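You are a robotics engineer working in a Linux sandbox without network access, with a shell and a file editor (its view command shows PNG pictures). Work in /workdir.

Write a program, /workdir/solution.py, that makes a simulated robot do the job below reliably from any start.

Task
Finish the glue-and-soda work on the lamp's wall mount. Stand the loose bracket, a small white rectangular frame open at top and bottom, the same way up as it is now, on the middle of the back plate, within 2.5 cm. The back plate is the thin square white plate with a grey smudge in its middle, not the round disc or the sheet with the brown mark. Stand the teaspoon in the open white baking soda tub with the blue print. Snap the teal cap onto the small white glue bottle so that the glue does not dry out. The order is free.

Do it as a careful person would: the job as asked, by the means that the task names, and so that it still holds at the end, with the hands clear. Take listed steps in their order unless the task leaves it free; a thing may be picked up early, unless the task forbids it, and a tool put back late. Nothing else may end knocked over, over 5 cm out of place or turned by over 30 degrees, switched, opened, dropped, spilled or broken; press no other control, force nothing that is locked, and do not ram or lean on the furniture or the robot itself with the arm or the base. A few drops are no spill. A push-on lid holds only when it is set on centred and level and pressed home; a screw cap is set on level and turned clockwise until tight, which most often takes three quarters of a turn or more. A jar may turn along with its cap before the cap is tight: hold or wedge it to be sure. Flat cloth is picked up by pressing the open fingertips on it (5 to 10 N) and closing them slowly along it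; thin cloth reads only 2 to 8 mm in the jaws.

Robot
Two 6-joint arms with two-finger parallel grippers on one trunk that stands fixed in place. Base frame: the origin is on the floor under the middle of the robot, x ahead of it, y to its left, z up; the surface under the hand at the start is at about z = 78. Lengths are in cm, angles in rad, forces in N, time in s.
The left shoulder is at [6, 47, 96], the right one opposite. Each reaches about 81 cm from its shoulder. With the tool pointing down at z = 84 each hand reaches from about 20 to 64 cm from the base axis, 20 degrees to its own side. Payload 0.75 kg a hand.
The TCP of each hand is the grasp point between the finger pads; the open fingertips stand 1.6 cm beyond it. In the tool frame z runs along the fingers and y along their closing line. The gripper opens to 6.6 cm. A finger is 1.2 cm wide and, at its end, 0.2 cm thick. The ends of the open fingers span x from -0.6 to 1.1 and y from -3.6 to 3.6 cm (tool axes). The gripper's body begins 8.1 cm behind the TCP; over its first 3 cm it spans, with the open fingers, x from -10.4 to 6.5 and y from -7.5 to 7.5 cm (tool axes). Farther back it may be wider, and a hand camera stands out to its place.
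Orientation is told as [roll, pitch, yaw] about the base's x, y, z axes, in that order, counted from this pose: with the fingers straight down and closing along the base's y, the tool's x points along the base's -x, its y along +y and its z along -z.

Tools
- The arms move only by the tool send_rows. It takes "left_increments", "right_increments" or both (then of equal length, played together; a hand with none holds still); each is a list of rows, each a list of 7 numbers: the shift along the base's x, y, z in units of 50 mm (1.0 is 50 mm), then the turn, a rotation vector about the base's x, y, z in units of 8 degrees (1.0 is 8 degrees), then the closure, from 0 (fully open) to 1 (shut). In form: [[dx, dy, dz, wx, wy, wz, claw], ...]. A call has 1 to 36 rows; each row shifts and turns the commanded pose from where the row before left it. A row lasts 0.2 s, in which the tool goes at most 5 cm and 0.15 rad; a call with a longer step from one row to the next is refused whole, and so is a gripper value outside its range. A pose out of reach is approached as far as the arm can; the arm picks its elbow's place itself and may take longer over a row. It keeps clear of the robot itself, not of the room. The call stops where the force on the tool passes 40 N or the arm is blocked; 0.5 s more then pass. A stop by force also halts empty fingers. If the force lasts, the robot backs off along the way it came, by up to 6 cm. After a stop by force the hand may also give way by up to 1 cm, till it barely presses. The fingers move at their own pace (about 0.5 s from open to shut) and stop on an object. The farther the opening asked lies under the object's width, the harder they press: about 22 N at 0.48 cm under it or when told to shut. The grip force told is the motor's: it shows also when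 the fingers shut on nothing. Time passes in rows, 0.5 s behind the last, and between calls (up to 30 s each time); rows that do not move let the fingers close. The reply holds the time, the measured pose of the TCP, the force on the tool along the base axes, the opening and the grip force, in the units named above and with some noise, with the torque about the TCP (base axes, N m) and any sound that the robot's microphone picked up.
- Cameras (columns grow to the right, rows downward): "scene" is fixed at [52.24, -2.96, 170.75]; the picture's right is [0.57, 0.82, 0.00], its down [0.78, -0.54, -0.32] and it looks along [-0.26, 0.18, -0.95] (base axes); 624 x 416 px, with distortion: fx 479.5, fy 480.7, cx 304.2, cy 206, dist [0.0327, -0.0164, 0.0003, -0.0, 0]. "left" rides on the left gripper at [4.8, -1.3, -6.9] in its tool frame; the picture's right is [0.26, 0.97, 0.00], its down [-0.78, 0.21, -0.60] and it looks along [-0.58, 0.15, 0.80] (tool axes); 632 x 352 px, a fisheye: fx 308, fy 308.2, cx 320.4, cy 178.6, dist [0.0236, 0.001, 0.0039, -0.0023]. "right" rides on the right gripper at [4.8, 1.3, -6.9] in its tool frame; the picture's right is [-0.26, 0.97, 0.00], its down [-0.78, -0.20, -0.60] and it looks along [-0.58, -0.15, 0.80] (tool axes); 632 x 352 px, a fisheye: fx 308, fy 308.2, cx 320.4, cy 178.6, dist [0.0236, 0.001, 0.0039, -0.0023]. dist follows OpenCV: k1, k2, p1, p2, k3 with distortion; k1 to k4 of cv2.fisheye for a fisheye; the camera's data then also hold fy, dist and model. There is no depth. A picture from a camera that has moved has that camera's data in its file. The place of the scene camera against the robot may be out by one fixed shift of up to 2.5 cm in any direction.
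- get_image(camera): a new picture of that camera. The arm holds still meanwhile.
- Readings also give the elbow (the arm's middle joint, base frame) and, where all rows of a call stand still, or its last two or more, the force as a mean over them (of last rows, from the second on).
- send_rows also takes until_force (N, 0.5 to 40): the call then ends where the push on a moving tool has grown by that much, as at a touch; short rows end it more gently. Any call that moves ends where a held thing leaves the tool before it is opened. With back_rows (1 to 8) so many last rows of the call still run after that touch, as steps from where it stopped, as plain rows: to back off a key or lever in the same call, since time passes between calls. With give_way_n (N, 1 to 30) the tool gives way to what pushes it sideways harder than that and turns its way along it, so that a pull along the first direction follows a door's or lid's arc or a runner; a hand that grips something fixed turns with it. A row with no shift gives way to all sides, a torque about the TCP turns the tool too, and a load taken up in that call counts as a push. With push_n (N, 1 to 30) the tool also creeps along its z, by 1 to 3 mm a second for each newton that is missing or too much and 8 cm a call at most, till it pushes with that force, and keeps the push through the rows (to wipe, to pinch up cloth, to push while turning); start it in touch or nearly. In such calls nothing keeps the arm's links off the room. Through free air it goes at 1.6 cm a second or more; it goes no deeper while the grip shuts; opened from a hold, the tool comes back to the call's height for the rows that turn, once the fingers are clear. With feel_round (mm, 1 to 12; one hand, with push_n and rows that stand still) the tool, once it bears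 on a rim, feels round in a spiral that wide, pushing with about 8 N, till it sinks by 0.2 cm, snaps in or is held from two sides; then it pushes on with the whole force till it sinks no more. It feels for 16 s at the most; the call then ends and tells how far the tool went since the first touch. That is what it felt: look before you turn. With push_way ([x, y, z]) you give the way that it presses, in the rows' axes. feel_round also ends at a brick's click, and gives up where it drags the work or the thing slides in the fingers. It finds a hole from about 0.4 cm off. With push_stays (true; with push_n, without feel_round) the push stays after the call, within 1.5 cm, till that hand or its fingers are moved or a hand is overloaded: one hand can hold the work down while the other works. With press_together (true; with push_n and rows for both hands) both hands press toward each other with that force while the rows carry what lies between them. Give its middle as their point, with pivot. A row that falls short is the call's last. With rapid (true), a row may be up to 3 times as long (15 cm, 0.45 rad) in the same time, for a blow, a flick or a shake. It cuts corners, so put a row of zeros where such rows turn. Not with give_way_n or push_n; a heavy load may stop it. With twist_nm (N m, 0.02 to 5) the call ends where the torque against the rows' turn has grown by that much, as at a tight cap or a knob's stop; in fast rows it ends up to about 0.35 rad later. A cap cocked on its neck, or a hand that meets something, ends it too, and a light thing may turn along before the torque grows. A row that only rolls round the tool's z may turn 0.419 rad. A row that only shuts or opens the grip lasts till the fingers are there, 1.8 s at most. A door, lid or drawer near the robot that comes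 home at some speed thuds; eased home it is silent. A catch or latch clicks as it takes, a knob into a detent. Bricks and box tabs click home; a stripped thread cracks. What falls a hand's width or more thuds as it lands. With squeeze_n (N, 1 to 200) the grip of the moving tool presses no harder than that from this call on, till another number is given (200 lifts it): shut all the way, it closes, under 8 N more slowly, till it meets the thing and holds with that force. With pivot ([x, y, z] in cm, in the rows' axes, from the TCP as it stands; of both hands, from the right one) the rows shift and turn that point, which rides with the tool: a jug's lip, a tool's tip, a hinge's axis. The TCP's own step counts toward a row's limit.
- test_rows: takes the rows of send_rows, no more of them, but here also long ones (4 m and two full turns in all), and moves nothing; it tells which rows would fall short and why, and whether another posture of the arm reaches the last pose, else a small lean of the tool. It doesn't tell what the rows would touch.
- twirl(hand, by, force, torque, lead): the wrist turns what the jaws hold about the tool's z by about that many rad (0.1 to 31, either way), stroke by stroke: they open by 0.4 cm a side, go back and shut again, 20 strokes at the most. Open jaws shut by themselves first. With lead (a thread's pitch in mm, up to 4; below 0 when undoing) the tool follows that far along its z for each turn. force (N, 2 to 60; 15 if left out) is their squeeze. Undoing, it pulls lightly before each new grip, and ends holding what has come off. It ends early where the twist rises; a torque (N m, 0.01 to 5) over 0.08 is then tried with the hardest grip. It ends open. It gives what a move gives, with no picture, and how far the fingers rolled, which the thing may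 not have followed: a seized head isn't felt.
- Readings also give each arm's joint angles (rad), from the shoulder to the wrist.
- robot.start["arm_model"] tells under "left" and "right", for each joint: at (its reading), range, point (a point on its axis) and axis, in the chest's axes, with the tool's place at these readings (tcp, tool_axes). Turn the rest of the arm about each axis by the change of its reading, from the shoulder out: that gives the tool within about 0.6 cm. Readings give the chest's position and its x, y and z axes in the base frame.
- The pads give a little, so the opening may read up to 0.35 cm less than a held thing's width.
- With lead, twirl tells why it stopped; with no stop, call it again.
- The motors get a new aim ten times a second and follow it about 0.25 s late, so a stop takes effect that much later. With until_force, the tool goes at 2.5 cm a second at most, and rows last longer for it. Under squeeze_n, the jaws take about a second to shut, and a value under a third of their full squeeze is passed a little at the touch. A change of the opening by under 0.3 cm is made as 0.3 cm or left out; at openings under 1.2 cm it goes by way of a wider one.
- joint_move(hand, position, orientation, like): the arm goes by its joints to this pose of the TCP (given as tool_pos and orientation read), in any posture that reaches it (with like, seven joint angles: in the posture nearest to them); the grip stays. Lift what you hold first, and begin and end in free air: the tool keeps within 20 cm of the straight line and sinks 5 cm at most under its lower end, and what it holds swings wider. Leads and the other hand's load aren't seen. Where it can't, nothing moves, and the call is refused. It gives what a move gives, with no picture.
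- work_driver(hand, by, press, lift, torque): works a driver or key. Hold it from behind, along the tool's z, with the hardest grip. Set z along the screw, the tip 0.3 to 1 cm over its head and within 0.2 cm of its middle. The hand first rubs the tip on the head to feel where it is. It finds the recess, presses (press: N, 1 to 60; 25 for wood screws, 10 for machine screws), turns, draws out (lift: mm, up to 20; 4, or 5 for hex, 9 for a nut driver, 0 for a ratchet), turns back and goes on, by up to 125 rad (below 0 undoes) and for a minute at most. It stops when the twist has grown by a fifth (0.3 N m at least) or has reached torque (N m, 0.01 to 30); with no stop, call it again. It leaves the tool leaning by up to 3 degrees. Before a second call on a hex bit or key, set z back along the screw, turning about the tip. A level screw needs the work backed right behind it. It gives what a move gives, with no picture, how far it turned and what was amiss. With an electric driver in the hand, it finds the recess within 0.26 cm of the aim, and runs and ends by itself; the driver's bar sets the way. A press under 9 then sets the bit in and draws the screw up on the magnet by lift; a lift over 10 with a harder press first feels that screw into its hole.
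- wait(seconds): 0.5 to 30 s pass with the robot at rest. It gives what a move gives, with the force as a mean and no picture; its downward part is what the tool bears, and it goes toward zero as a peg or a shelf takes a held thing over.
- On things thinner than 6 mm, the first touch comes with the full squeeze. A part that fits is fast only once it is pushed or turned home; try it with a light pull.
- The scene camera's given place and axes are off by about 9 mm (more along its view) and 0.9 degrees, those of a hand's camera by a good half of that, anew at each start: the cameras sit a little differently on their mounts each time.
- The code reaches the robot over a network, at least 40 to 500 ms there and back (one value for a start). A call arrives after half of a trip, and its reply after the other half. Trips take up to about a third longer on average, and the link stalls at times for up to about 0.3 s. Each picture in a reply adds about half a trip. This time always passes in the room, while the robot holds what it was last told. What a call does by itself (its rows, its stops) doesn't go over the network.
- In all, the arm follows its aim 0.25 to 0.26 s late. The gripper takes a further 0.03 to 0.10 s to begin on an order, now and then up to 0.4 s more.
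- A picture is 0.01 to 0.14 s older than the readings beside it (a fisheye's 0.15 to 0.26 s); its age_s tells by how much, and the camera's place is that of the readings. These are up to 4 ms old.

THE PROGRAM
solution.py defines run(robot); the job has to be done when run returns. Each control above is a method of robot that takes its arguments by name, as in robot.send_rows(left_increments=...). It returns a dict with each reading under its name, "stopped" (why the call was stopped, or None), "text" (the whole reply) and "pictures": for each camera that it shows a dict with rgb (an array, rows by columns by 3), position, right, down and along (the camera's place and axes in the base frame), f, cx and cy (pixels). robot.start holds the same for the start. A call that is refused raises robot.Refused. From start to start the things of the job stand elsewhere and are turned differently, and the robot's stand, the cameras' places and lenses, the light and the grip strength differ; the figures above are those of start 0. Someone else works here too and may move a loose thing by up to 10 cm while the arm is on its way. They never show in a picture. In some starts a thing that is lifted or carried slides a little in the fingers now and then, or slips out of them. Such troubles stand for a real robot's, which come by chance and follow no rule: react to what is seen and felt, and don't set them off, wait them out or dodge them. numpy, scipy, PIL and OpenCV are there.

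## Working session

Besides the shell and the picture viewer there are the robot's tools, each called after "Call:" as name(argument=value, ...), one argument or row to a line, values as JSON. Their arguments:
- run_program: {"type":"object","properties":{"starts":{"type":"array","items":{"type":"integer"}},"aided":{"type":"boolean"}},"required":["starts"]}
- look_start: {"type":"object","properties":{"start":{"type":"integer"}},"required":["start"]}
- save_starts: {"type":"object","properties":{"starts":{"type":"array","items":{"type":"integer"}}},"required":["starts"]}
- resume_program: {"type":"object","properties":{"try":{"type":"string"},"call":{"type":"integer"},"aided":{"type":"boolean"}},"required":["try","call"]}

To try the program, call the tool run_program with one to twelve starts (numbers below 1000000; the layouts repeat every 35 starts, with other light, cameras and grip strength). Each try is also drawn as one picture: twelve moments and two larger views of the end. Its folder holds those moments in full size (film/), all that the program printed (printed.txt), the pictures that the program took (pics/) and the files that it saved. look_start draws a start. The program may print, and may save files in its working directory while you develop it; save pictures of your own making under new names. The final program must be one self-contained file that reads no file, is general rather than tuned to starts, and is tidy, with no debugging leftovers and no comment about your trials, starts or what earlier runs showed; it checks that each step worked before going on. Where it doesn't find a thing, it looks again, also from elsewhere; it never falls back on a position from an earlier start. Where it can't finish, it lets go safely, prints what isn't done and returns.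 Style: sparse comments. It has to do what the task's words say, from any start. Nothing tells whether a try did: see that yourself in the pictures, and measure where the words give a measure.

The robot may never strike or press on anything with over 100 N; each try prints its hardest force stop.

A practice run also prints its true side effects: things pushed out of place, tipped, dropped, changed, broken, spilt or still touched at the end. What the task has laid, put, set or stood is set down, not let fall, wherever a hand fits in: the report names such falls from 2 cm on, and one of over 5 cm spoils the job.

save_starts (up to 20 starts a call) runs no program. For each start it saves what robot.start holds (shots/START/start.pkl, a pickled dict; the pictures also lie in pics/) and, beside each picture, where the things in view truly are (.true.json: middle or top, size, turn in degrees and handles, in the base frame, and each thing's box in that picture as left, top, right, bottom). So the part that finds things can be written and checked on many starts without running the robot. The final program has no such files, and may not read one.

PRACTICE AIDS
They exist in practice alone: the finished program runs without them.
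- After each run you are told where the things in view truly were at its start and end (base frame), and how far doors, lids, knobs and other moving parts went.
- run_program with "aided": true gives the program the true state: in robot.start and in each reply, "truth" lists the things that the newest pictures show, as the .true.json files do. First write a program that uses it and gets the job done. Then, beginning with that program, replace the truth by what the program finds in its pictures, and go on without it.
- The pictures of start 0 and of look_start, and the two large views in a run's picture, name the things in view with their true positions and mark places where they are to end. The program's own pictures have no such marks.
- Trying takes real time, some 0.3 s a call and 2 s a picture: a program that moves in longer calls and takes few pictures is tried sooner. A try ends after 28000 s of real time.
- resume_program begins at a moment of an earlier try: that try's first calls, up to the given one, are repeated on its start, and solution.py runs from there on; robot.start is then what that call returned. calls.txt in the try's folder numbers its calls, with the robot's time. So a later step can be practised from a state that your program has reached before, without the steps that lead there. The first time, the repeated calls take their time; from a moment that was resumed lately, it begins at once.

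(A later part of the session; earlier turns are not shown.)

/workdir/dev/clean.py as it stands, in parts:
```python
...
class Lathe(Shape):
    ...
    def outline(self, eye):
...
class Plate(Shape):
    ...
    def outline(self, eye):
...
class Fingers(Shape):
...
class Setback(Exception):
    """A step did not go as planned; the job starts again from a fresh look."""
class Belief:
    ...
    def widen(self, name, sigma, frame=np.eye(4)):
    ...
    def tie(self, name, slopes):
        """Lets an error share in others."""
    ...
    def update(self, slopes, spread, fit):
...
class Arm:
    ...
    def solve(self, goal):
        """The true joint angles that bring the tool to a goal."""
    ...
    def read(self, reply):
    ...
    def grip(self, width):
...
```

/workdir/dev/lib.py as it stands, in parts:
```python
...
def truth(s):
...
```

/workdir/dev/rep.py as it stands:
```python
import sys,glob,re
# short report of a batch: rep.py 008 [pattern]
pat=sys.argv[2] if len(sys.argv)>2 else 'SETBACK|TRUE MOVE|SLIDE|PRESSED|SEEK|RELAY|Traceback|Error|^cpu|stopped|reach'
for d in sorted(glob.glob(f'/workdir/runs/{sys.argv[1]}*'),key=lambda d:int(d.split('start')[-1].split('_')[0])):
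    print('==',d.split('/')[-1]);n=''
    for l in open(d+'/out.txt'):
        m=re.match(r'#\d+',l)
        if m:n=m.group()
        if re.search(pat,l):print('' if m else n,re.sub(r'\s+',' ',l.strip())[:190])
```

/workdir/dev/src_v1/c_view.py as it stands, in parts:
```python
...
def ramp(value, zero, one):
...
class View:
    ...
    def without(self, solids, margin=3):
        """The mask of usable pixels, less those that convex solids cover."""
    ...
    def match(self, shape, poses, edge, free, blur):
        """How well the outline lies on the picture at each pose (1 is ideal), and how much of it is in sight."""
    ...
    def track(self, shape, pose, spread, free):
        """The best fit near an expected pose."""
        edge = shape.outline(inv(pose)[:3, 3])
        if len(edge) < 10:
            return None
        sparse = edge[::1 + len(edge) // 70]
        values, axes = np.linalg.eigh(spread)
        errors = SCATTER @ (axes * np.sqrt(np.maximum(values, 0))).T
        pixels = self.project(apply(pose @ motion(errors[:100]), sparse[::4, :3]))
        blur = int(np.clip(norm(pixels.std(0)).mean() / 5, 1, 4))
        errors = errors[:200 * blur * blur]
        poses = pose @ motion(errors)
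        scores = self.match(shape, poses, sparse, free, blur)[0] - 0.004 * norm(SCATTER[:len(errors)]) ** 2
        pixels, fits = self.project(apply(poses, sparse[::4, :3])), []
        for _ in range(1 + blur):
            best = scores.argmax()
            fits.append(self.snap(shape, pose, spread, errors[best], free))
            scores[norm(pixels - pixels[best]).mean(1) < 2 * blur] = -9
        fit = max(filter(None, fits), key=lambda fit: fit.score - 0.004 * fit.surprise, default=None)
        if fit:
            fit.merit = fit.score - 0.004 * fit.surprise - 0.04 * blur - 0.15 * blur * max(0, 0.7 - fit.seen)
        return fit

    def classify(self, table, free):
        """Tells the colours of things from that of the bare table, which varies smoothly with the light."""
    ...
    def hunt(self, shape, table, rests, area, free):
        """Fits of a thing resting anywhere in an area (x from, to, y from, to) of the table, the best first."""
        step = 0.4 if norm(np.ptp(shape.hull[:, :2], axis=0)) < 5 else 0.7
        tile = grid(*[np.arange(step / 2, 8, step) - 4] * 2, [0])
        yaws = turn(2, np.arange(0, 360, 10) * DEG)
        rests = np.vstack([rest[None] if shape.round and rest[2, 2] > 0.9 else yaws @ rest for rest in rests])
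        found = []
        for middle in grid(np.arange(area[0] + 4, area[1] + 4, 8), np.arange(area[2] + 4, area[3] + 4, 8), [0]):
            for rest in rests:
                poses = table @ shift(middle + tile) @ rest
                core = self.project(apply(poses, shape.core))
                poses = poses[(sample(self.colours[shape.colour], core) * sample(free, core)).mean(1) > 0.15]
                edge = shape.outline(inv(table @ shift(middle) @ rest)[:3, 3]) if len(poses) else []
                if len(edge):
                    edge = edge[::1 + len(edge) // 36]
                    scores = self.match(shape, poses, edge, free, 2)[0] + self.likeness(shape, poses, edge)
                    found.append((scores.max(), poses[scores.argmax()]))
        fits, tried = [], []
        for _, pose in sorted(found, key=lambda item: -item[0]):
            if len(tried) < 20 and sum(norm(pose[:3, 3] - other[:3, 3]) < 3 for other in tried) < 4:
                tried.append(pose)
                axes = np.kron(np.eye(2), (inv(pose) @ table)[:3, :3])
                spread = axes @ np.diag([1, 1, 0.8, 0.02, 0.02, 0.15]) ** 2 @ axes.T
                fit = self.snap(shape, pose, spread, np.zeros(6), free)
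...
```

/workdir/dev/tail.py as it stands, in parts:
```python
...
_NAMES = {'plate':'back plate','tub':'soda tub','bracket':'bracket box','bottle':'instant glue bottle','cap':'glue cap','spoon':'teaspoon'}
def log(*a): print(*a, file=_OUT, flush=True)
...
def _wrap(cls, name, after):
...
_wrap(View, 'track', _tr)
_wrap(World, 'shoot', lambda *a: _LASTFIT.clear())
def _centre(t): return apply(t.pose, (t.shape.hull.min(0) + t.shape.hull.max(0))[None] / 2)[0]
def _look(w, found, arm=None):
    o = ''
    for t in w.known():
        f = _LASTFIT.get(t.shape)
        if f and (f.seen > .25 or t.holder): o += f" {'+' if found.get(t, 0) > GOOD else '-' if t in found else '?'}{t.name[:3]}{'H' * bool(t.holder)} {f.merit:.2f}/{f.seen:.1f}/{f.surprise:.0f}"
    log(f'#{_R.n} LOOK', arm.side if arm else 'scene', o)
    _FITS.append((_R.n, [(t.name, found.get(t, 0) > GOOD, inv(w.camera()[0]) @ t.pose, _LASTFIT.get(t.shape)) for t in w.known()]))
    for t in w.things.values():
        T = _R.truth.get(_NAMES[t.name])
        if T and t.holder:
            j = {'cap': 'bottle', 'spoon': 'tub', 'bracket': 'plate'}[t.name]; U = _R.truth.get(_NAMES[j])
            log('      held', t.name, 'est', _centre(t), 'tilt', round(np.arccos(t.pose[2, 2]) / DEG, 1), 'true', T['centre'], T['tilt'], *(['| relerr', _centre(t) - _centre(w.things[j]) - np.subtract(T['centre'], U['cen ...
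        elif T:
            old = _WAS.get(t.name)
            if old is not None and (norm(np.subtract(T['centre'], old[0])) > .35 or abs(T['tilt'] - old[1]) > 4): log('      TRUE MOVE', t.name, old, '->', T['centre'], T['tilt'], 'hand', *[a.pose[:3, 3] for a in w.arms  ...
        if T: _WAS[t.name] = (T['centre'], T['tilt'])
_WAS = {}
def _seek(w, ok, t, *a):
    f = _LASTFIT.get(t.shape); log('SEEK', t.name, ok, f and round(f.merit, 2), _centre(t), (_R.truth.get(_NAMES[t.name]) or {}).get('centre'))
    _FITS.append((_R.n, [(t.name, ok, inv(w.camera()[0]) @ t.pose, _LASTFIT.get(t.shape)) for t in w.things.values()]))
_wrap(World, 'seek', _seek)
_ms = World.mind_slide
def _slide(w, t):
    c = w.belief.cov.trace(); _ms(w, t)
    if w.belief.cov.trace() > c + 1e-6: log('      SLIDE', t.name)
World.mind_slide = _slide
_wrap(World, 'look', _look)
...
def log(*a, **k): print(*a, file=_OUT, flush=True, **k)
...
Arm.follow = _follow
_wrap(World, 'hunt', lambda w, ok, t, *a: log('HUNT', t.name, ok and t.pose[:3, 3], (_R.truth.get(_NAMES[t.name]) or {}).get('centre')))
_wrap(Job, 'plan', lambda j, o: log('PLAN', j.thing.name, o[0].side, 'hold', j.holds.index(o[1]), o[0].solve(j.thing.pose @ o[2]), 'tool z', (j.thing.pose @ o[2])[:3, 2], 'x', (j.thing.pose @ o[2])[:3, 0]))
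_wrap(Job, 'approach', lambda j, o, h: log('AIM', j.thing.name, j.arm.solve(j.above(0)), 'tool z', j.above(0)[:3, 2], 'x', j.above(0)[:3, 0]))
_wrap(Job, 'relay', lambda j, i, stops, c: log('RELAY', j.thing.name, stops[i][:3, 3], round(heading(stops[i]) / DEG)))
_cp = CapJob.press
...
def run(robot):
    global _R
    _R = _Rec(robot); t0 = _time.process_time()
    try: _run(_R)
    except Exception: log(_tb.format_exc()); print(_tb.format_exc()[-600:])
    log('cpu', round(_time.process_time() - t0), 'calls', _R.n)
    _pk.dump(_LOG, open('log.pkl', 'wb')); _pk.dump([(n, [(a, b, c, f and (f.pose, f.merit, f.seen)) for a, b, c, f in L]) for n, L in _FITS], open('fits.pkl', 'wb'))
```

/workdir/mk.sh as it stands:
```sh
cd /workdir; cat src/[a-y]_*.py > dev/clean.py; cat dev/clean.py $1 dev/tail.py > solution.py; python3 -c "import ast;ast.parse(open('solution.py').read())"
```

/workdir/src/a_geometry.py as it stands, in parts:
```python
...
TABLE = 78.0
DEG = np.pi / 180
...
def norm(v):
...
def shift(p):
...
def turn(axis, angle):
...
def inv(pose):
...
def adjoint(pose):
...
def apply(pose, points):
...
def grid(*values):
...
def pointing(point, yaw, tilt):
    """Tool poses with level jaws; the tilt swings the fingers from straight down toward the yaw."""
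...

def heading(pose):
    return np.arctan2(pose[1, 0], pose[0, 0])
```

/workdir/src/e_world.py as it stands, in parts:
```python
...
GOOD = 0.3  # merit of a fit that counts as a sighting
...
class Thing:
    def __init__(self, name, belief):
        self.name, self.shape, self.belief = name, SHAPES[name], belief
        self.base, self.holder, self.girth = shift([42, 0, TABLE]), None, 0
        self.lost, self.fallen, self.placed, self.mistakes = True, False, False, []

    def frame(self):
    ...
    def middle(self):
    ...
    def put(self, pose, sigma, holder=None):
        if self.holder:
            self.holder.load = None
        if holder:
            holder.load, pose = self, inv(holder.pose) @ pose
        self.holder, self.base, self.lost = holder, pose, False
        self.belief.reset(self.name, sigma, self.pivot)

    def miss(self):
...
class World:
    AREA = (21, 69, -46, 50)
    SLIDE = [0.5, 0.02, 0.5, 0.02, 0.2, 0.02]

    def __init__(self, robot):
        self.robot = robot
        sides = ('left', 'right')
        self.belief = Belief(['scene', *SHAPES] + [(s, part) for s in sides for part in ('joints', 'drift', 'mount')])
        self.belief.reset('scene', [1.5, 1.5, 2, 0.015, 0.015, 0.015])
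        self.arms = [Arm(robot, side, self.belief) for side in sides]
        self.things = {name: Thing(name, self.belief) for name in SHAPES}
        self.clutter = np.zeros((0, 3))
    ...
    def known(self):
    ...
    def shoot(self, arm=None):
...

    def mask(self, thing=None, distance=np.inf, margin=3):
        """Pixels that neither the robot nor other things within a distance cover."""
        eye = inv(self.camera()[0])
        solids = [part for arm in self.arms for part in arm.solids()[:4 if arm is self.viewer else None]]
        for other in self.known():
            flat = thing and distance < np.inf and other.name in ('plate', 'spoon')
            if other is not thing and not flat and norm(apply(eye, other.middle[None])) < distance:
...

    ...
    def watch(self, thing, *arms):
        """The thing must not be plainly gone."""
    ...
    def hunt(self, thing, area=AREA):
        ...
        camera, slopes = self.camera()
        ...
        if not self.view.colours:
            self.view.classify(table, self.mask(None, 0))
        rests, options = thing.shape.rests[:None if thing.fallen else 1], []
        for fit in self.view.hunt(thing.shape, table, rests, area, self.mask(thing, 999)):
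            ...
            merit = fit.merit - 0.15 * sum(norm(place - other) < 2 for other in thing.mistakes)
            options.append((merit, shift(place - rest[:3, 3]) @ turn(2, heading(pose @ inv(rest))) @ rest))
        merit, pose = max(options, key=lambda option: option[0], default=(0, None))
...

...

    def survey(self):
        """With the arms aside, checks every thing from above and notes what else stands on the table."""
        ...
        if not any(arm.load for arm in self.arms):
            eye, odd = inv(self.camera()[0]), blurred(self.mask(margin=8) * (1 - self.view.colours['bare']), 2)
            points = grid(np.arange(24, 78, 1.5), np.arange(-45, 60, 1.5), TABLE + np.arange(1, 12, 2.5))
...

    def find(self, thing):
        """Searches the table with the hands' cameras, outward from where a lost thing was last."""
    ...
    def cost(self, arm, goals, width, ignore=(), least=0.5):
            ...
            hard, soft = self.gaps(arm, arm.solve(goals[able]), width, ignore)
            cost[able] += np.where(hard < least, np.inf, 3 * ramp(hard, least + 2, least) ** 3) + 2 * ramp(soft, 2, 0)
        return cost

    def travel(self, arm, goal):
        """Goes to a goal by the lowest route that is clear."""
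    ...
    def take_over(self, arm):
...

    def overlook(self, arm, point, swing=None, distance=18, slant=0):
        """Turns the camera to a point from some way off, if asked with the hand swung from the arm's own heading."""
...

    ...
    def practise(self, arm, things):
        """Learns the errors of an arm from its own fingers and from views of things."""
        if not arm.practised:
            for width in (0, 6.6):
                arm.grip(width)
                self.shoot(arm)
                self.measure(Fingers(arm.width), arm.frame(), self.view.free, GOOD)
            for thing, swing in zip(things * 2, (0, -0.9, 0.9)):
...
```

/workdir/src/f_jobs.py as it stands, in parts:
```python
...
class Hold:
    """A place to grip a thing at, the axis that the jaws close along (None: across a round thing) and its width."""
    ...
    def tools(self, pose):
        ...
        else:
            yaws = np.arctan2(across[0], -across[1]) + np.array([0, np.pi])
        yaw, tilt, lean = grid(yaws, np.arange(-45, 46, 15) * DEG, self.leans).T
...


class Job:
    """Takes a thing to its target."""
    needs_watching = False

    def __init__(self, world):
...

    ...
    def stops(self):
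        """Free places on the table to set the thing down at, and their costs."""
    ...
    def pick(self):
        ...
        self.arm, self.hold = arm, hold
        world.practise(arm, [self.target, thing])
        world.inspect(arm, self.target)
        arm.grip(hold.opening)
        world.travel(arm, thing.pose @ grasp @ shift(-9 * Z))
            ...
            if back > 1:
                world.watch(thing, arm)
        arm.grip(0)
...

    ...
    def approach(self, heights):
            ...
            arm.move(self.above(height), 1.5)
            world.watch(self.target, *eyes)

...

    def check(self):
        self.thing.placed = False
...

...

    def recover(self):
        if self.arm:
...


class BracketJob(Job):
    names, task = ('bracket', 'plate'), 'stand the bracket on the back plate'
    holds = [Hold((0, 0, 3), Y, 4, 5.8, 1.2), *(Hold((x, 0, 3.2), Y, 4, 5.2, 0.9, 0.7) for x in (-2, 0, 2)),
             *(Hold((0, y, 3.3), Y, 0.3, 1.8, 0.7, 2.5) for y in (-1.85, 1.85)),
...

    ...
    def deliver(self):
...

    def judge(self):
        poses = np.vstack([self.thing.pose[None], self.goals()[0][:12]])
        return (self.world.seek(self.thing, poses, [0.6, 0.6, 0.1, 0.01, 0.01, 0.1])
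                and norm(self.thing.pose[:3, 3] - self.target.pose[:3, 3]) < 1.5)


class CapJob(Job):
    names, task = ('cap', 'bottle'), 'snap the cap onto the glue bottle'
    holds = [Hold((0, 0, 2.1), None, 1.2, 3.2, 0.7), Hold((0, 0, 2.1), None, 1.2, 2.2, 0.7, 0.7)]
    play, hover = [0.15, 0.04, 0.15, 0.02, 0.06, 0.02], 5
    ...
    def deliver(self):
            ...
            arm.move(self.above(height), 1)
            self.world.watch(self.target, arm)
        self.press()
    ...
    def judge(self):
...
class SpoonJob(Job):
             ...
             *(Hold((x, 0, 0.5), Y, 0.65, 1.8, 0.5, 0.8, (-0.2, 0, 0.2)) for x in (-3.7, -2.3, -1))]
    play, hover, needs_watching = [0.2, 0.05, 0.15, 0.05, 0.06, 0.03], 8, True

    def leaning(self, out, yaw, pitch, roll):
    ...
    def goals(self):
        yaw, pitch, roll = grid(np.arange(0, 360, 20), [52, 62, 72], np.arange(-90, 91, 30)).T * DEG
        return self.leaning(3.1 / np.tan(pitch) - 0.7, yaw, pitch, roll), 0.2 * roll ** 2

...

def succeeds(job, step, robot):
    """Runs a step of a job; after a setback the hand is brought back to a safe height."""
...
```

View /workdir/pics/a.png

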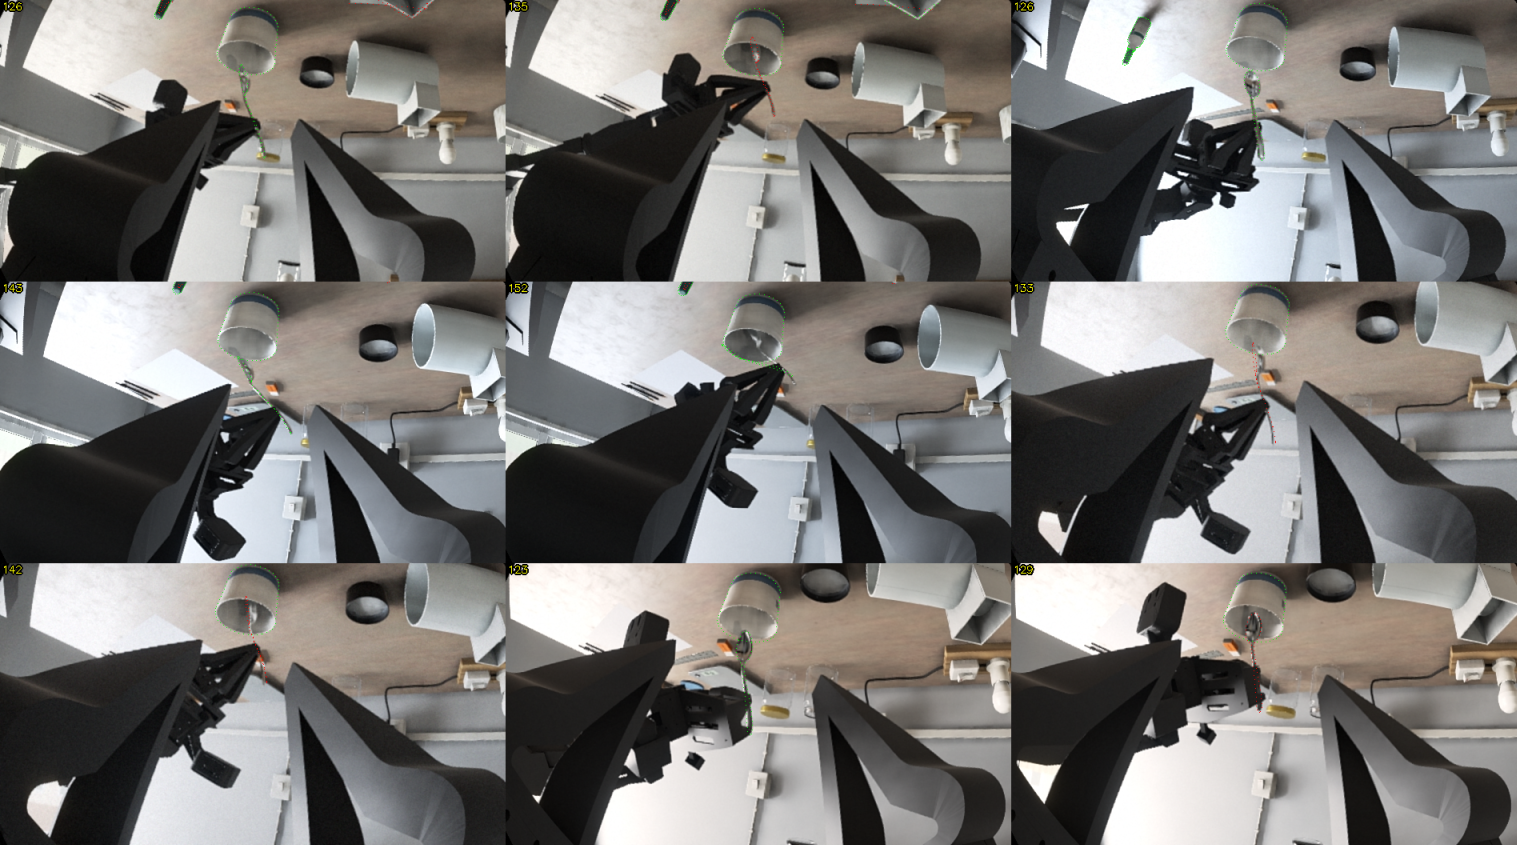

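```bash
cd /workdir && python3 - <<'E'
p='src/e_world.py';s=open(p).read()
a=s.index('    def mask(self');b=s.index('    def survey(self')
s=s[:a]+'''    def mask(self, things=(), margin=3):
        """Pixels that neither the robot nor some things cover."""
        solids = [part for arm in self.arms for part in arm.solids()[:4 if arm is self.viewer else None]]
        solids += [apply(thing.pose, thing.shape.hull) for thing in things]
        solids = [apply(inv(self.camera()[0]), points) for points in solids]
        return self.view.without([points for points in solids if points[:, 2].min() > 0], margin)

    def measure(self, shape, frame, free, least=GOOD):
        """Fits a shape near its frame in the newest picture; a fit of enough merit goes into the belief."""
        camera = self.camera()
        pose, slopes = inv(camera[0]) @ frame[0], adjoint(inv(frame[0])) @ (frame[1] - camera[1])
        spread = slopes @ self.belief.cov @ slopes.T + np.diag([0.025] * 3 + [0.004] * 3) ** 2
        fit = self.view.track(shape, pose, spread, free)
        if fit and fit.merit > least:
            self.belief.update(slopes, spread, fit)
        return fit

    def spot(self, thing, least=GOOD):
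        """The fit of a thing, or None if it is out of sight."""
        eye = self.camera()[0][:3, 3]
        distance = np.inf if thing.name == 'plate' else norm(thing.middle - eye)
        nearer = [other for other in self.known() if other is not thing and other.name not in ('plate', 'spoon')
                  and norm(other.middle - eye) < distance]
        return self.measure(thing.shape, thing.frame(), self.mask(nearer), least)

    def mind_shift(self, thing):
        """Loosens what is known of a thing's pose if it fits the picture clearly better a little way off."""
        before, cov = self.spot(thing, np.inf), self.belief.cov.copy()
        if before and before.seen > 0.3:
            self.belief.widen(thing.name, self.SLIDE if thing.holder else self.NUDGE, thing.pivot)
            after = self.spot(thing, np.inf)
            if not after or after.merit < max(GOOD + 0.05, before.merit + 0.05):
                self.belief.cov = cov

    def look(self, arm=None, doubted=None):
        """Takes a picture and tells how well each thing that should be in it fits, as far as it is in sight."""
        self.shoot(arm)
        for thing in filter(None, (arm and arm.load, doubted)):
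            self.mind_shift(thing)
        fits = {thing: self.spot(thing, np.inf) for thing in self.known()}
        fits = {thing: self.spot(thing) for thing in sorted(filter(fits.get, fits), key=lambda t: -fits[t].merit)}
        return {thing: fit.merit / min(1, 2 * fit.seen) for thing, fit in fits.items() if fit}

    def confirm(self, thing, *arms, least=GOOD):
        """Checks by some hands' cameras, or else from above, that a thing is still at its place."""
        merits = [seen[thing] for seen in (self.look(arm, thing) for arm in arms) if thing in seen]
        if (max(merits) if merits else self.look().get(thing, 1)) < least:
            thing.miss()

    def hunt(self, thing, area=AREA):
        """Searches the newest picture for a thing whose place is not known."""
        camera, slopes = self.camera()
        table = inv(camera) @ shift(TABLE * Z)
        if not self.view.colours:
            self.view.classify(table, self.mask())
        rests, options = thing.shape.rests[:None if thing.fallen else 1], []
        taken = [other for other in self.known() if other.name != 'plate' or not thing.handled]
        for fit in self.view.hunt(thing.shape, table, rests, area, self.mask(taken)):
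            pose = camera @ fit.pose
            rest = max(rests, key=lambda rest: rest[2, :3] @ pose[2, :3])
            sight = pose[:3, 3] - camera[:3, 3]
            place = camera[:3, 3] + sight * (TABLE + rest[2, 3] - camera[2, 3]) / sight[2]
            merit = fit.merit - 0.15 * sum(norm(place - other) < 2 for other in thing.mistakes)
            merit -= 0.1 * ramp(norm(place - thing.pose[:3, 3]), 20, 45) * thing.handled
            options.append((merit, shift(place - rest[:3, 3]) @ turn(2, heading(pose @ inv(rest))) @ rest))
        merit, pose = max(options, key=lambda option: option[0], default=(0, None))
        if merit > 0.55:
            thing.put(pose, [0.4, 0.4, 0.01, 0, 0, 0.1])
            self.belief.tie(thing.name, adjoint(thing.pivot)[:, :2] @ (adjoint(shift(-pose[:3, 3])) @ slopes)[:2])
            self.spot(thing)

    def sight(self):
        return self.view, inv(self.camera()[0]), self.mask()

    def seek(self, thing, poses, sigma, sights):
        """Tries whether some pictures agree that a thing is at about one of some poses."""
        shape, spread, options = thing.shape, np.diag(sigma) ** 2, []
        scores = [sum(view.match(shape, eye @ pose, shape.outline(inv(eye @ pose)[:3, 3]), free, 3)[0]
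                      for view, eye, free in sights) for pose in poses]
        for pose in poses[np.argsort(scores)[-8:]]:
            fits = [view.track(shape, eye @ pose, spread, free) for view, eye, free in sights]
            merits = sorted(fit.merit if fit else 0 for fit in fits)
            options.append((np.mean(merits[-2:]), inv(sights[-1][1]) @ fits[-1].pose if fits[-1] else pose))
        merit, pose = max(options, key=lambda option: option[0])
        if merit > GOOD:
            thing.put(pose, sigma)
        return merit > GOOD

'''+s[b:]
s=s.replace("    SLIDE = [0.5, 0.02, 0.5, 0.02, 0.2, 0.02]\n","    SLIDE, NUDGE = [0.4, 0.02, 0.5, 0.02, 0.12, 0.02], [0.8, 0.8, 0, 0, 0, 0.08]\n")
s=s.replace("self.lost, self.fallen, self.placed, self.mistakes = True, False, False, []","self.lost, self.handled, self.fallen, self.placed, self.mistakes = True, False, False, False, []")
s=s.replace("            holder.load, pose = self, inv(holder.pose) @ pose\n","            holder.load, self.handled, pose = self, True, inv(holder.pose) @ pose\n")
s=s.replace("self.mask(None, 0))\n        for thing in self.things","self.mask())\n        for thing in self.things").replace("self.mask(margin=8)","self.mask(self.known(), 8)")
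s=s.replace("+ 2 * ramp(soft, 2, 0)","+ 4 * ramp(soft, 2, -1) ** 2")
a=s.index('    def overlook(self')
s=s[:a]+'''    def overlook(self, arm, point, facing=None, distance=20, slant=0):
        """Turns the camera to a point from some way off, if asked facing a certain way; tells whether it could."""
        yaw, tilt = grid(np.arange(0, 360, 15), np.arange(-20, 71, 10)).T * DEG
        width, off_axis = (arm.width, 0.27) if arm.load else (6.6, 0.4)
        goals = pointing(point, yaw, tilt) @ shift([off_axis * (distance + 7) - 4.8, 0, -distance])
        cost = self.cost(arm, goals, width, least=2) + 1.5 * (tilt - slant) ** 2 + 99 * (tilt < slant - 0.4)
        cost += 0.1 * norm(arm.solve(goals) - arm.joints) ** 2 if facing is None else 4 - 4 * np.cos(yaw - facing)
        if cost.min() < 99:
            if not slant:
                self.take_over(arm)
            self.travel(arm, goals[cost.argmin()])
            if arm.width < width - 0.5:
                arm.grip(width)
        return cost.min() < 99

    def observe(self, arm, thing):
        """Posts a hand to watch a thing from its own side, out of the other one's way."""
        return self.overlook(arm, thing.middle + 2 * Z, bearing(thing.middle - arm.shoulder), 27, 0.8)

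    def inspect(self, arm, thing, facing=None):
        if self.overlook(arm, thing.middle, facing):
            self.confirm(thing, arm)

    def practise(self, arm, things):
        """Learns the errors of an arm from its own fingers and from views of things."""
        for width in (0, 6.6):
            arm.grip(width)
            self.shoot(arm)
            self.measure(Fingers(arm.width), arm.frame(), self.view.free)
        for thing, swing in zip(things, (-0.9, 0.9)):
            self.overlook(arm, thing.middle, bearing(thing.middle - arm.shoulder) + swing)
            self.look(arm)
        arm.practised = True
'''
s=s.replace("heading(pose @ inv(rest))","bearing((pose @ inv(rest))[:, 0])")
open(p,'w').write(s)

p='src/a_geometry.py';s=open(p).read()
s=s.replace('''def heading(pose):
    return np.arctan2(pose[1, 0], pose[0, 0])''','''def bearing(v):
    return np.arctan2(v[1], v[0])''')
open(p,'w').write(s)

p='src/c_view.py';s=open(p).read()
s=s.replace('''        if len(edge) < 10:
            return None
        sparse''','''        if len(edge) < 10 or pose[2, 3] < 0.3 * norm(pose[:3, 3]):
            return None
        sparse''')
s=s.replace('''        if fit:
            fit.merit = fit.score - 0.004 * fit.surprise - 0.04 * blur - 0.15 * blur * max(0, 0.7 - fit.seen)
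        return fit
''','''        if fit and fit.seen > 0.22:
            doubt = 0.004 * fit.surprise + 0.04 * blur + 0.15 * blur * max(0, 0.7 - fit.seen)
            fit.merit = (fit.score - doubt) * (fit.surprise < 30)
            return fit
        return None
''')
s=s.replace('''            for rest in rests:
                poses = table''','''            blur = int(np.clip(0.5 + 0.4 * self.focal[0] / norm(apply(table, middle[None])[0]), 2, 5))
            for rest in rests:
                poses = table''').replace("self.match(shape, poses, edge, free, 2)[0]","self.match(shape, poses, edge, free, blur)[0]")
open(p,'w').write(s)

p='src/f_jobs.py';s=open(p).read()
s=s.replace("yaws = np.arctan2(across[0], -across[1]) + np.array([0, np.pi])","yaws = bearing(across) + np.array([-90, 90]) * DEG")
s=s.replace('''        world.practise(arm, [self.target, thing])
        world.inspect(arm, self.target)
''','''        if not arm.practised:
            world.practise(arm, [self.target, thing])
        world.inspect(arm, self.target)
        world.inspect(arm, thing)
''')
s=s.replace("world.watch(thing, arm)","world.confirm(thing, arm, least=GOOD / 2)").replace("world.watch(self.target, *eyes)","world.confirm(self.target, *eyes, least=GOOD / 2)").replace("self.world.watch(self.target, arm)","self.world.confirm(self.target, arm, least=GOOD / 2)")
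a=s.index('    def check(self):');b=s.index('    def recover(self')
s=s[:a]+'''    def arrived(self):
        """Looks at the target from up to three sides for the thing, and tells whether it is as it should be."""
        world, thing, sights = self.world, self.thing, []
        thing.placed, facing = False, bearing(-thing.pose[:, 0])
        for swing in (None, 1.0, -1.0) if self.views == 1 else (0.5, -0.5, 1.8, -1.8):
            world.inspect(self.arm, self.target, swing and facing + swing)
            sights.append(world.sight())
            if len(sights) >= self.views and world.seek(thing, *self.rests(), sights[-self.views - 1:]):
                thing.placed = self.settled()
                break
        return thing.placed

    def check(self):
        if not self.arrived():
            raise Setback(f'the {self.thing.name} has not ended as it should')

    def attempt(self):
        world, thing = self.world, self.thing
        world.survey()
        world.find(self.target)
        if not (thing.handled and thing.lost and self.arrived()):
            world.find(thing)
            if not thing.holder:
                self.pick()
            self.deliver()
            self.check()

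'''+s[b:]
s=s.replace("    needs_watching = False\n","    needs_watching, views = False, 1\n")
s=s.replace('''    def judge(self):
        poses = np.vstack([self.thing.pose[None], self.goals()[0][:12]])
        return (self.world.seek(self.thing, poses, [0.6, 0.6, 0.1, 0.01, 0.01, 0.1])
                and norm(self.thing.pose[:3, 3] - self.target.pose[:3, 3]) < 1.5)
''','''    def rests(self):
        return self.goals()[0][:12], [0.7, 0.7, 0.1, 0.01, 0.01, 0.1]

    def settled(self):
        return norm(self.thing.pose[:3, 3] - self.target.pose[:3, 3]) < 1.5
''')
s=s.replace('''    def judge(self):
        return self.world.seek(self.thing, self.goals()[0][:1], [0.2, 0.2, 0.3, 0.03, 0.03, 0]) and self.snapped
''','''    def rests(self):
        return self.goals()[0][:1], [0.2, 0.2, 0.3, 0.03, 0.03, 0.01]

    def settled(self):
        return self.snapped
''')
a=s.index('    def judge(self):');b=s.index('def succeeds(')
s=s[:a]+'''    def rests(self):
        yaw, pitch, roll = grid(np.arange(0, 360, 6), [43, 50, 58, 68], [0, 180]).T * DEG
        return self.leaning(6.3 / np.tan(pitch) - 3.9, yaw, pitch, roll), [0.3, 0.3, 0.3, 0.25, 0.05, 0.05]

    def settled(self):
        return True


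'''+s[b:]
s=s.replace("hover, needs_watching = [0.2, 0.05, 0.15, 0.05, 0.06, 0.03], 8, True","hover, needs_watching, views = [0.2, 0.05, 0.15, 0.05, 0.06, 0.03], 8, True, 2")
s=s.replace("self.leaning(3.1 / np.tan(pitch) - 0.7, yaw","self.leaning(2.6 * np.cos(pitch) + 0.2, yaw")
s=s.replace("holds = [Hold((0, 0, 3), Y, 4, 5.8, 1.2)","holds = [Hold((0, 0, 2.8), Y, 4, 5.8, 1.5)").replace("Hold((0, 0, 2.1), None, 1.2, 3.2, 0.7), Hold((0, 0, 2.1), None, 1.2, 2.2, 0.7, 0.7)","Hold((0, 0, 1.9), None, 1.2, 3.2, 0.8), Hold((0, 0, 1.9), None, 1.2, 2.2, 0.8, 0.7)")
open(p,'w').write(s)

p='dev/tail.py';s=open(p).read()
s=s.replace("def _look(w, found, arm=None):","def _look(w, found, arm=None, d=None):").replace("heading(stops[i])","bearing(stops[i][:, 0])")
s=s.replace("_ms = World.mind_slide","_ms = World.mind_shift").replace("World.mind_slide = _slide","World.mind_shift = _slide").replace("log('      SLIDE', t.name)","log('      SLIDE' if t.holder else '      NUDGE', t.name)")
s=s.replace("log('HUNT', t.name, ok and t.pose[:3, 3],","log('HUNT', t.name, not t.lost and t.pose[:3, 3],")
s=s.replace("""    f = _LASTFIT.get(t.shape); log('SEEK', t.name, ok, f and round(f.merit, 2),""","""    _SEEKS.append((_R.n, t.name, a[0], [(v.n, e, f.astype(bool)) for v, e, f in a[2]], _R.truth.get(_NAMES[t.name])))
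    f = _LASTFIT.get(t.shape); log('SEEK', t.name, ok, len(a[2]), round(_M.get('merit', 0), 2),""")
s=s.replace("_WAS = {}","_WAS = {}; _SEEKS = []; _M = {}\nimport sys as _sys\n_put = Thing.put\ndef _p(t, *a):\n    _M['merit'] = _sys._getframe(1).f_locals.get('merit', 0); _put(t, *a)\nThing.put = _p")
s=s.replace("_wrap(World, 'shoot', lambda *a: _LASTFIT.clear())","_wrap(World, 'shoot', lambda w, *a: (_LASTFIT.clear(), _M.clear(), setattr(w.view, 'n', _R.n), _CAMS.__setitem__(_R.n, None)))\n_CAMS = {}")
s=s.replace("    log(f'#{_R.n} LOOK',","    _CAMS[_R.n] = (w.camera()[0], {t.name: t.pose for t in w.known()}, np.packbits(w.mask() > 0))\n    log(f'#{_R.n} LOOK',")
s=s.replace("    _pk.dump(_LOG, open('log.pkl', 'wb'));","    _pk.dump(_CAMS, open('cams.pkl', 'wb')); _pk.dump(_LOG, open('log.pkl', 'wb'));")
s=s.replace("""    _SEEKS.append((_R.n, t.name, a[0], [(v.n, e, f.astype(bool)) for v, e, f in a[2]], _R.truth.get(_NAMES[t.name])))
""","")
s=s.replace("if old is not None and (norm","if old is not None and not old[2] and (norm").replace("_WAS[t.name] = (T['centre'], T['tilt'])","_WAS[t.name] = (T['centre'], T['tilt'], bool(t.holder) and 1)").replace("t.name, old, '->'","t.name, old[:2], '->'")
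open(p,'w').write(s)
s=open('dev/rep.py').read().replace("SLIDE|","SLIDE|NUDGE|").replace("SEEK|","SEEK (spoon|.*False)|")
open('dev/rep.py','w').write(s)
E
sh mk.sh; python3 dev/t_plan.py 0 17; grep -n "heading\|\.watch(" src/*.py
```

```text
 0 | spo r h0 15>57 g6.0/1.9 c1.5 v0.0 -x p72
17 | bra l h3  0> 0 g1.6/2.6 c0.2 v0.5 | spo r h0 30>42 g3.0/2.0 c0.8 v0.0 +x p72
```

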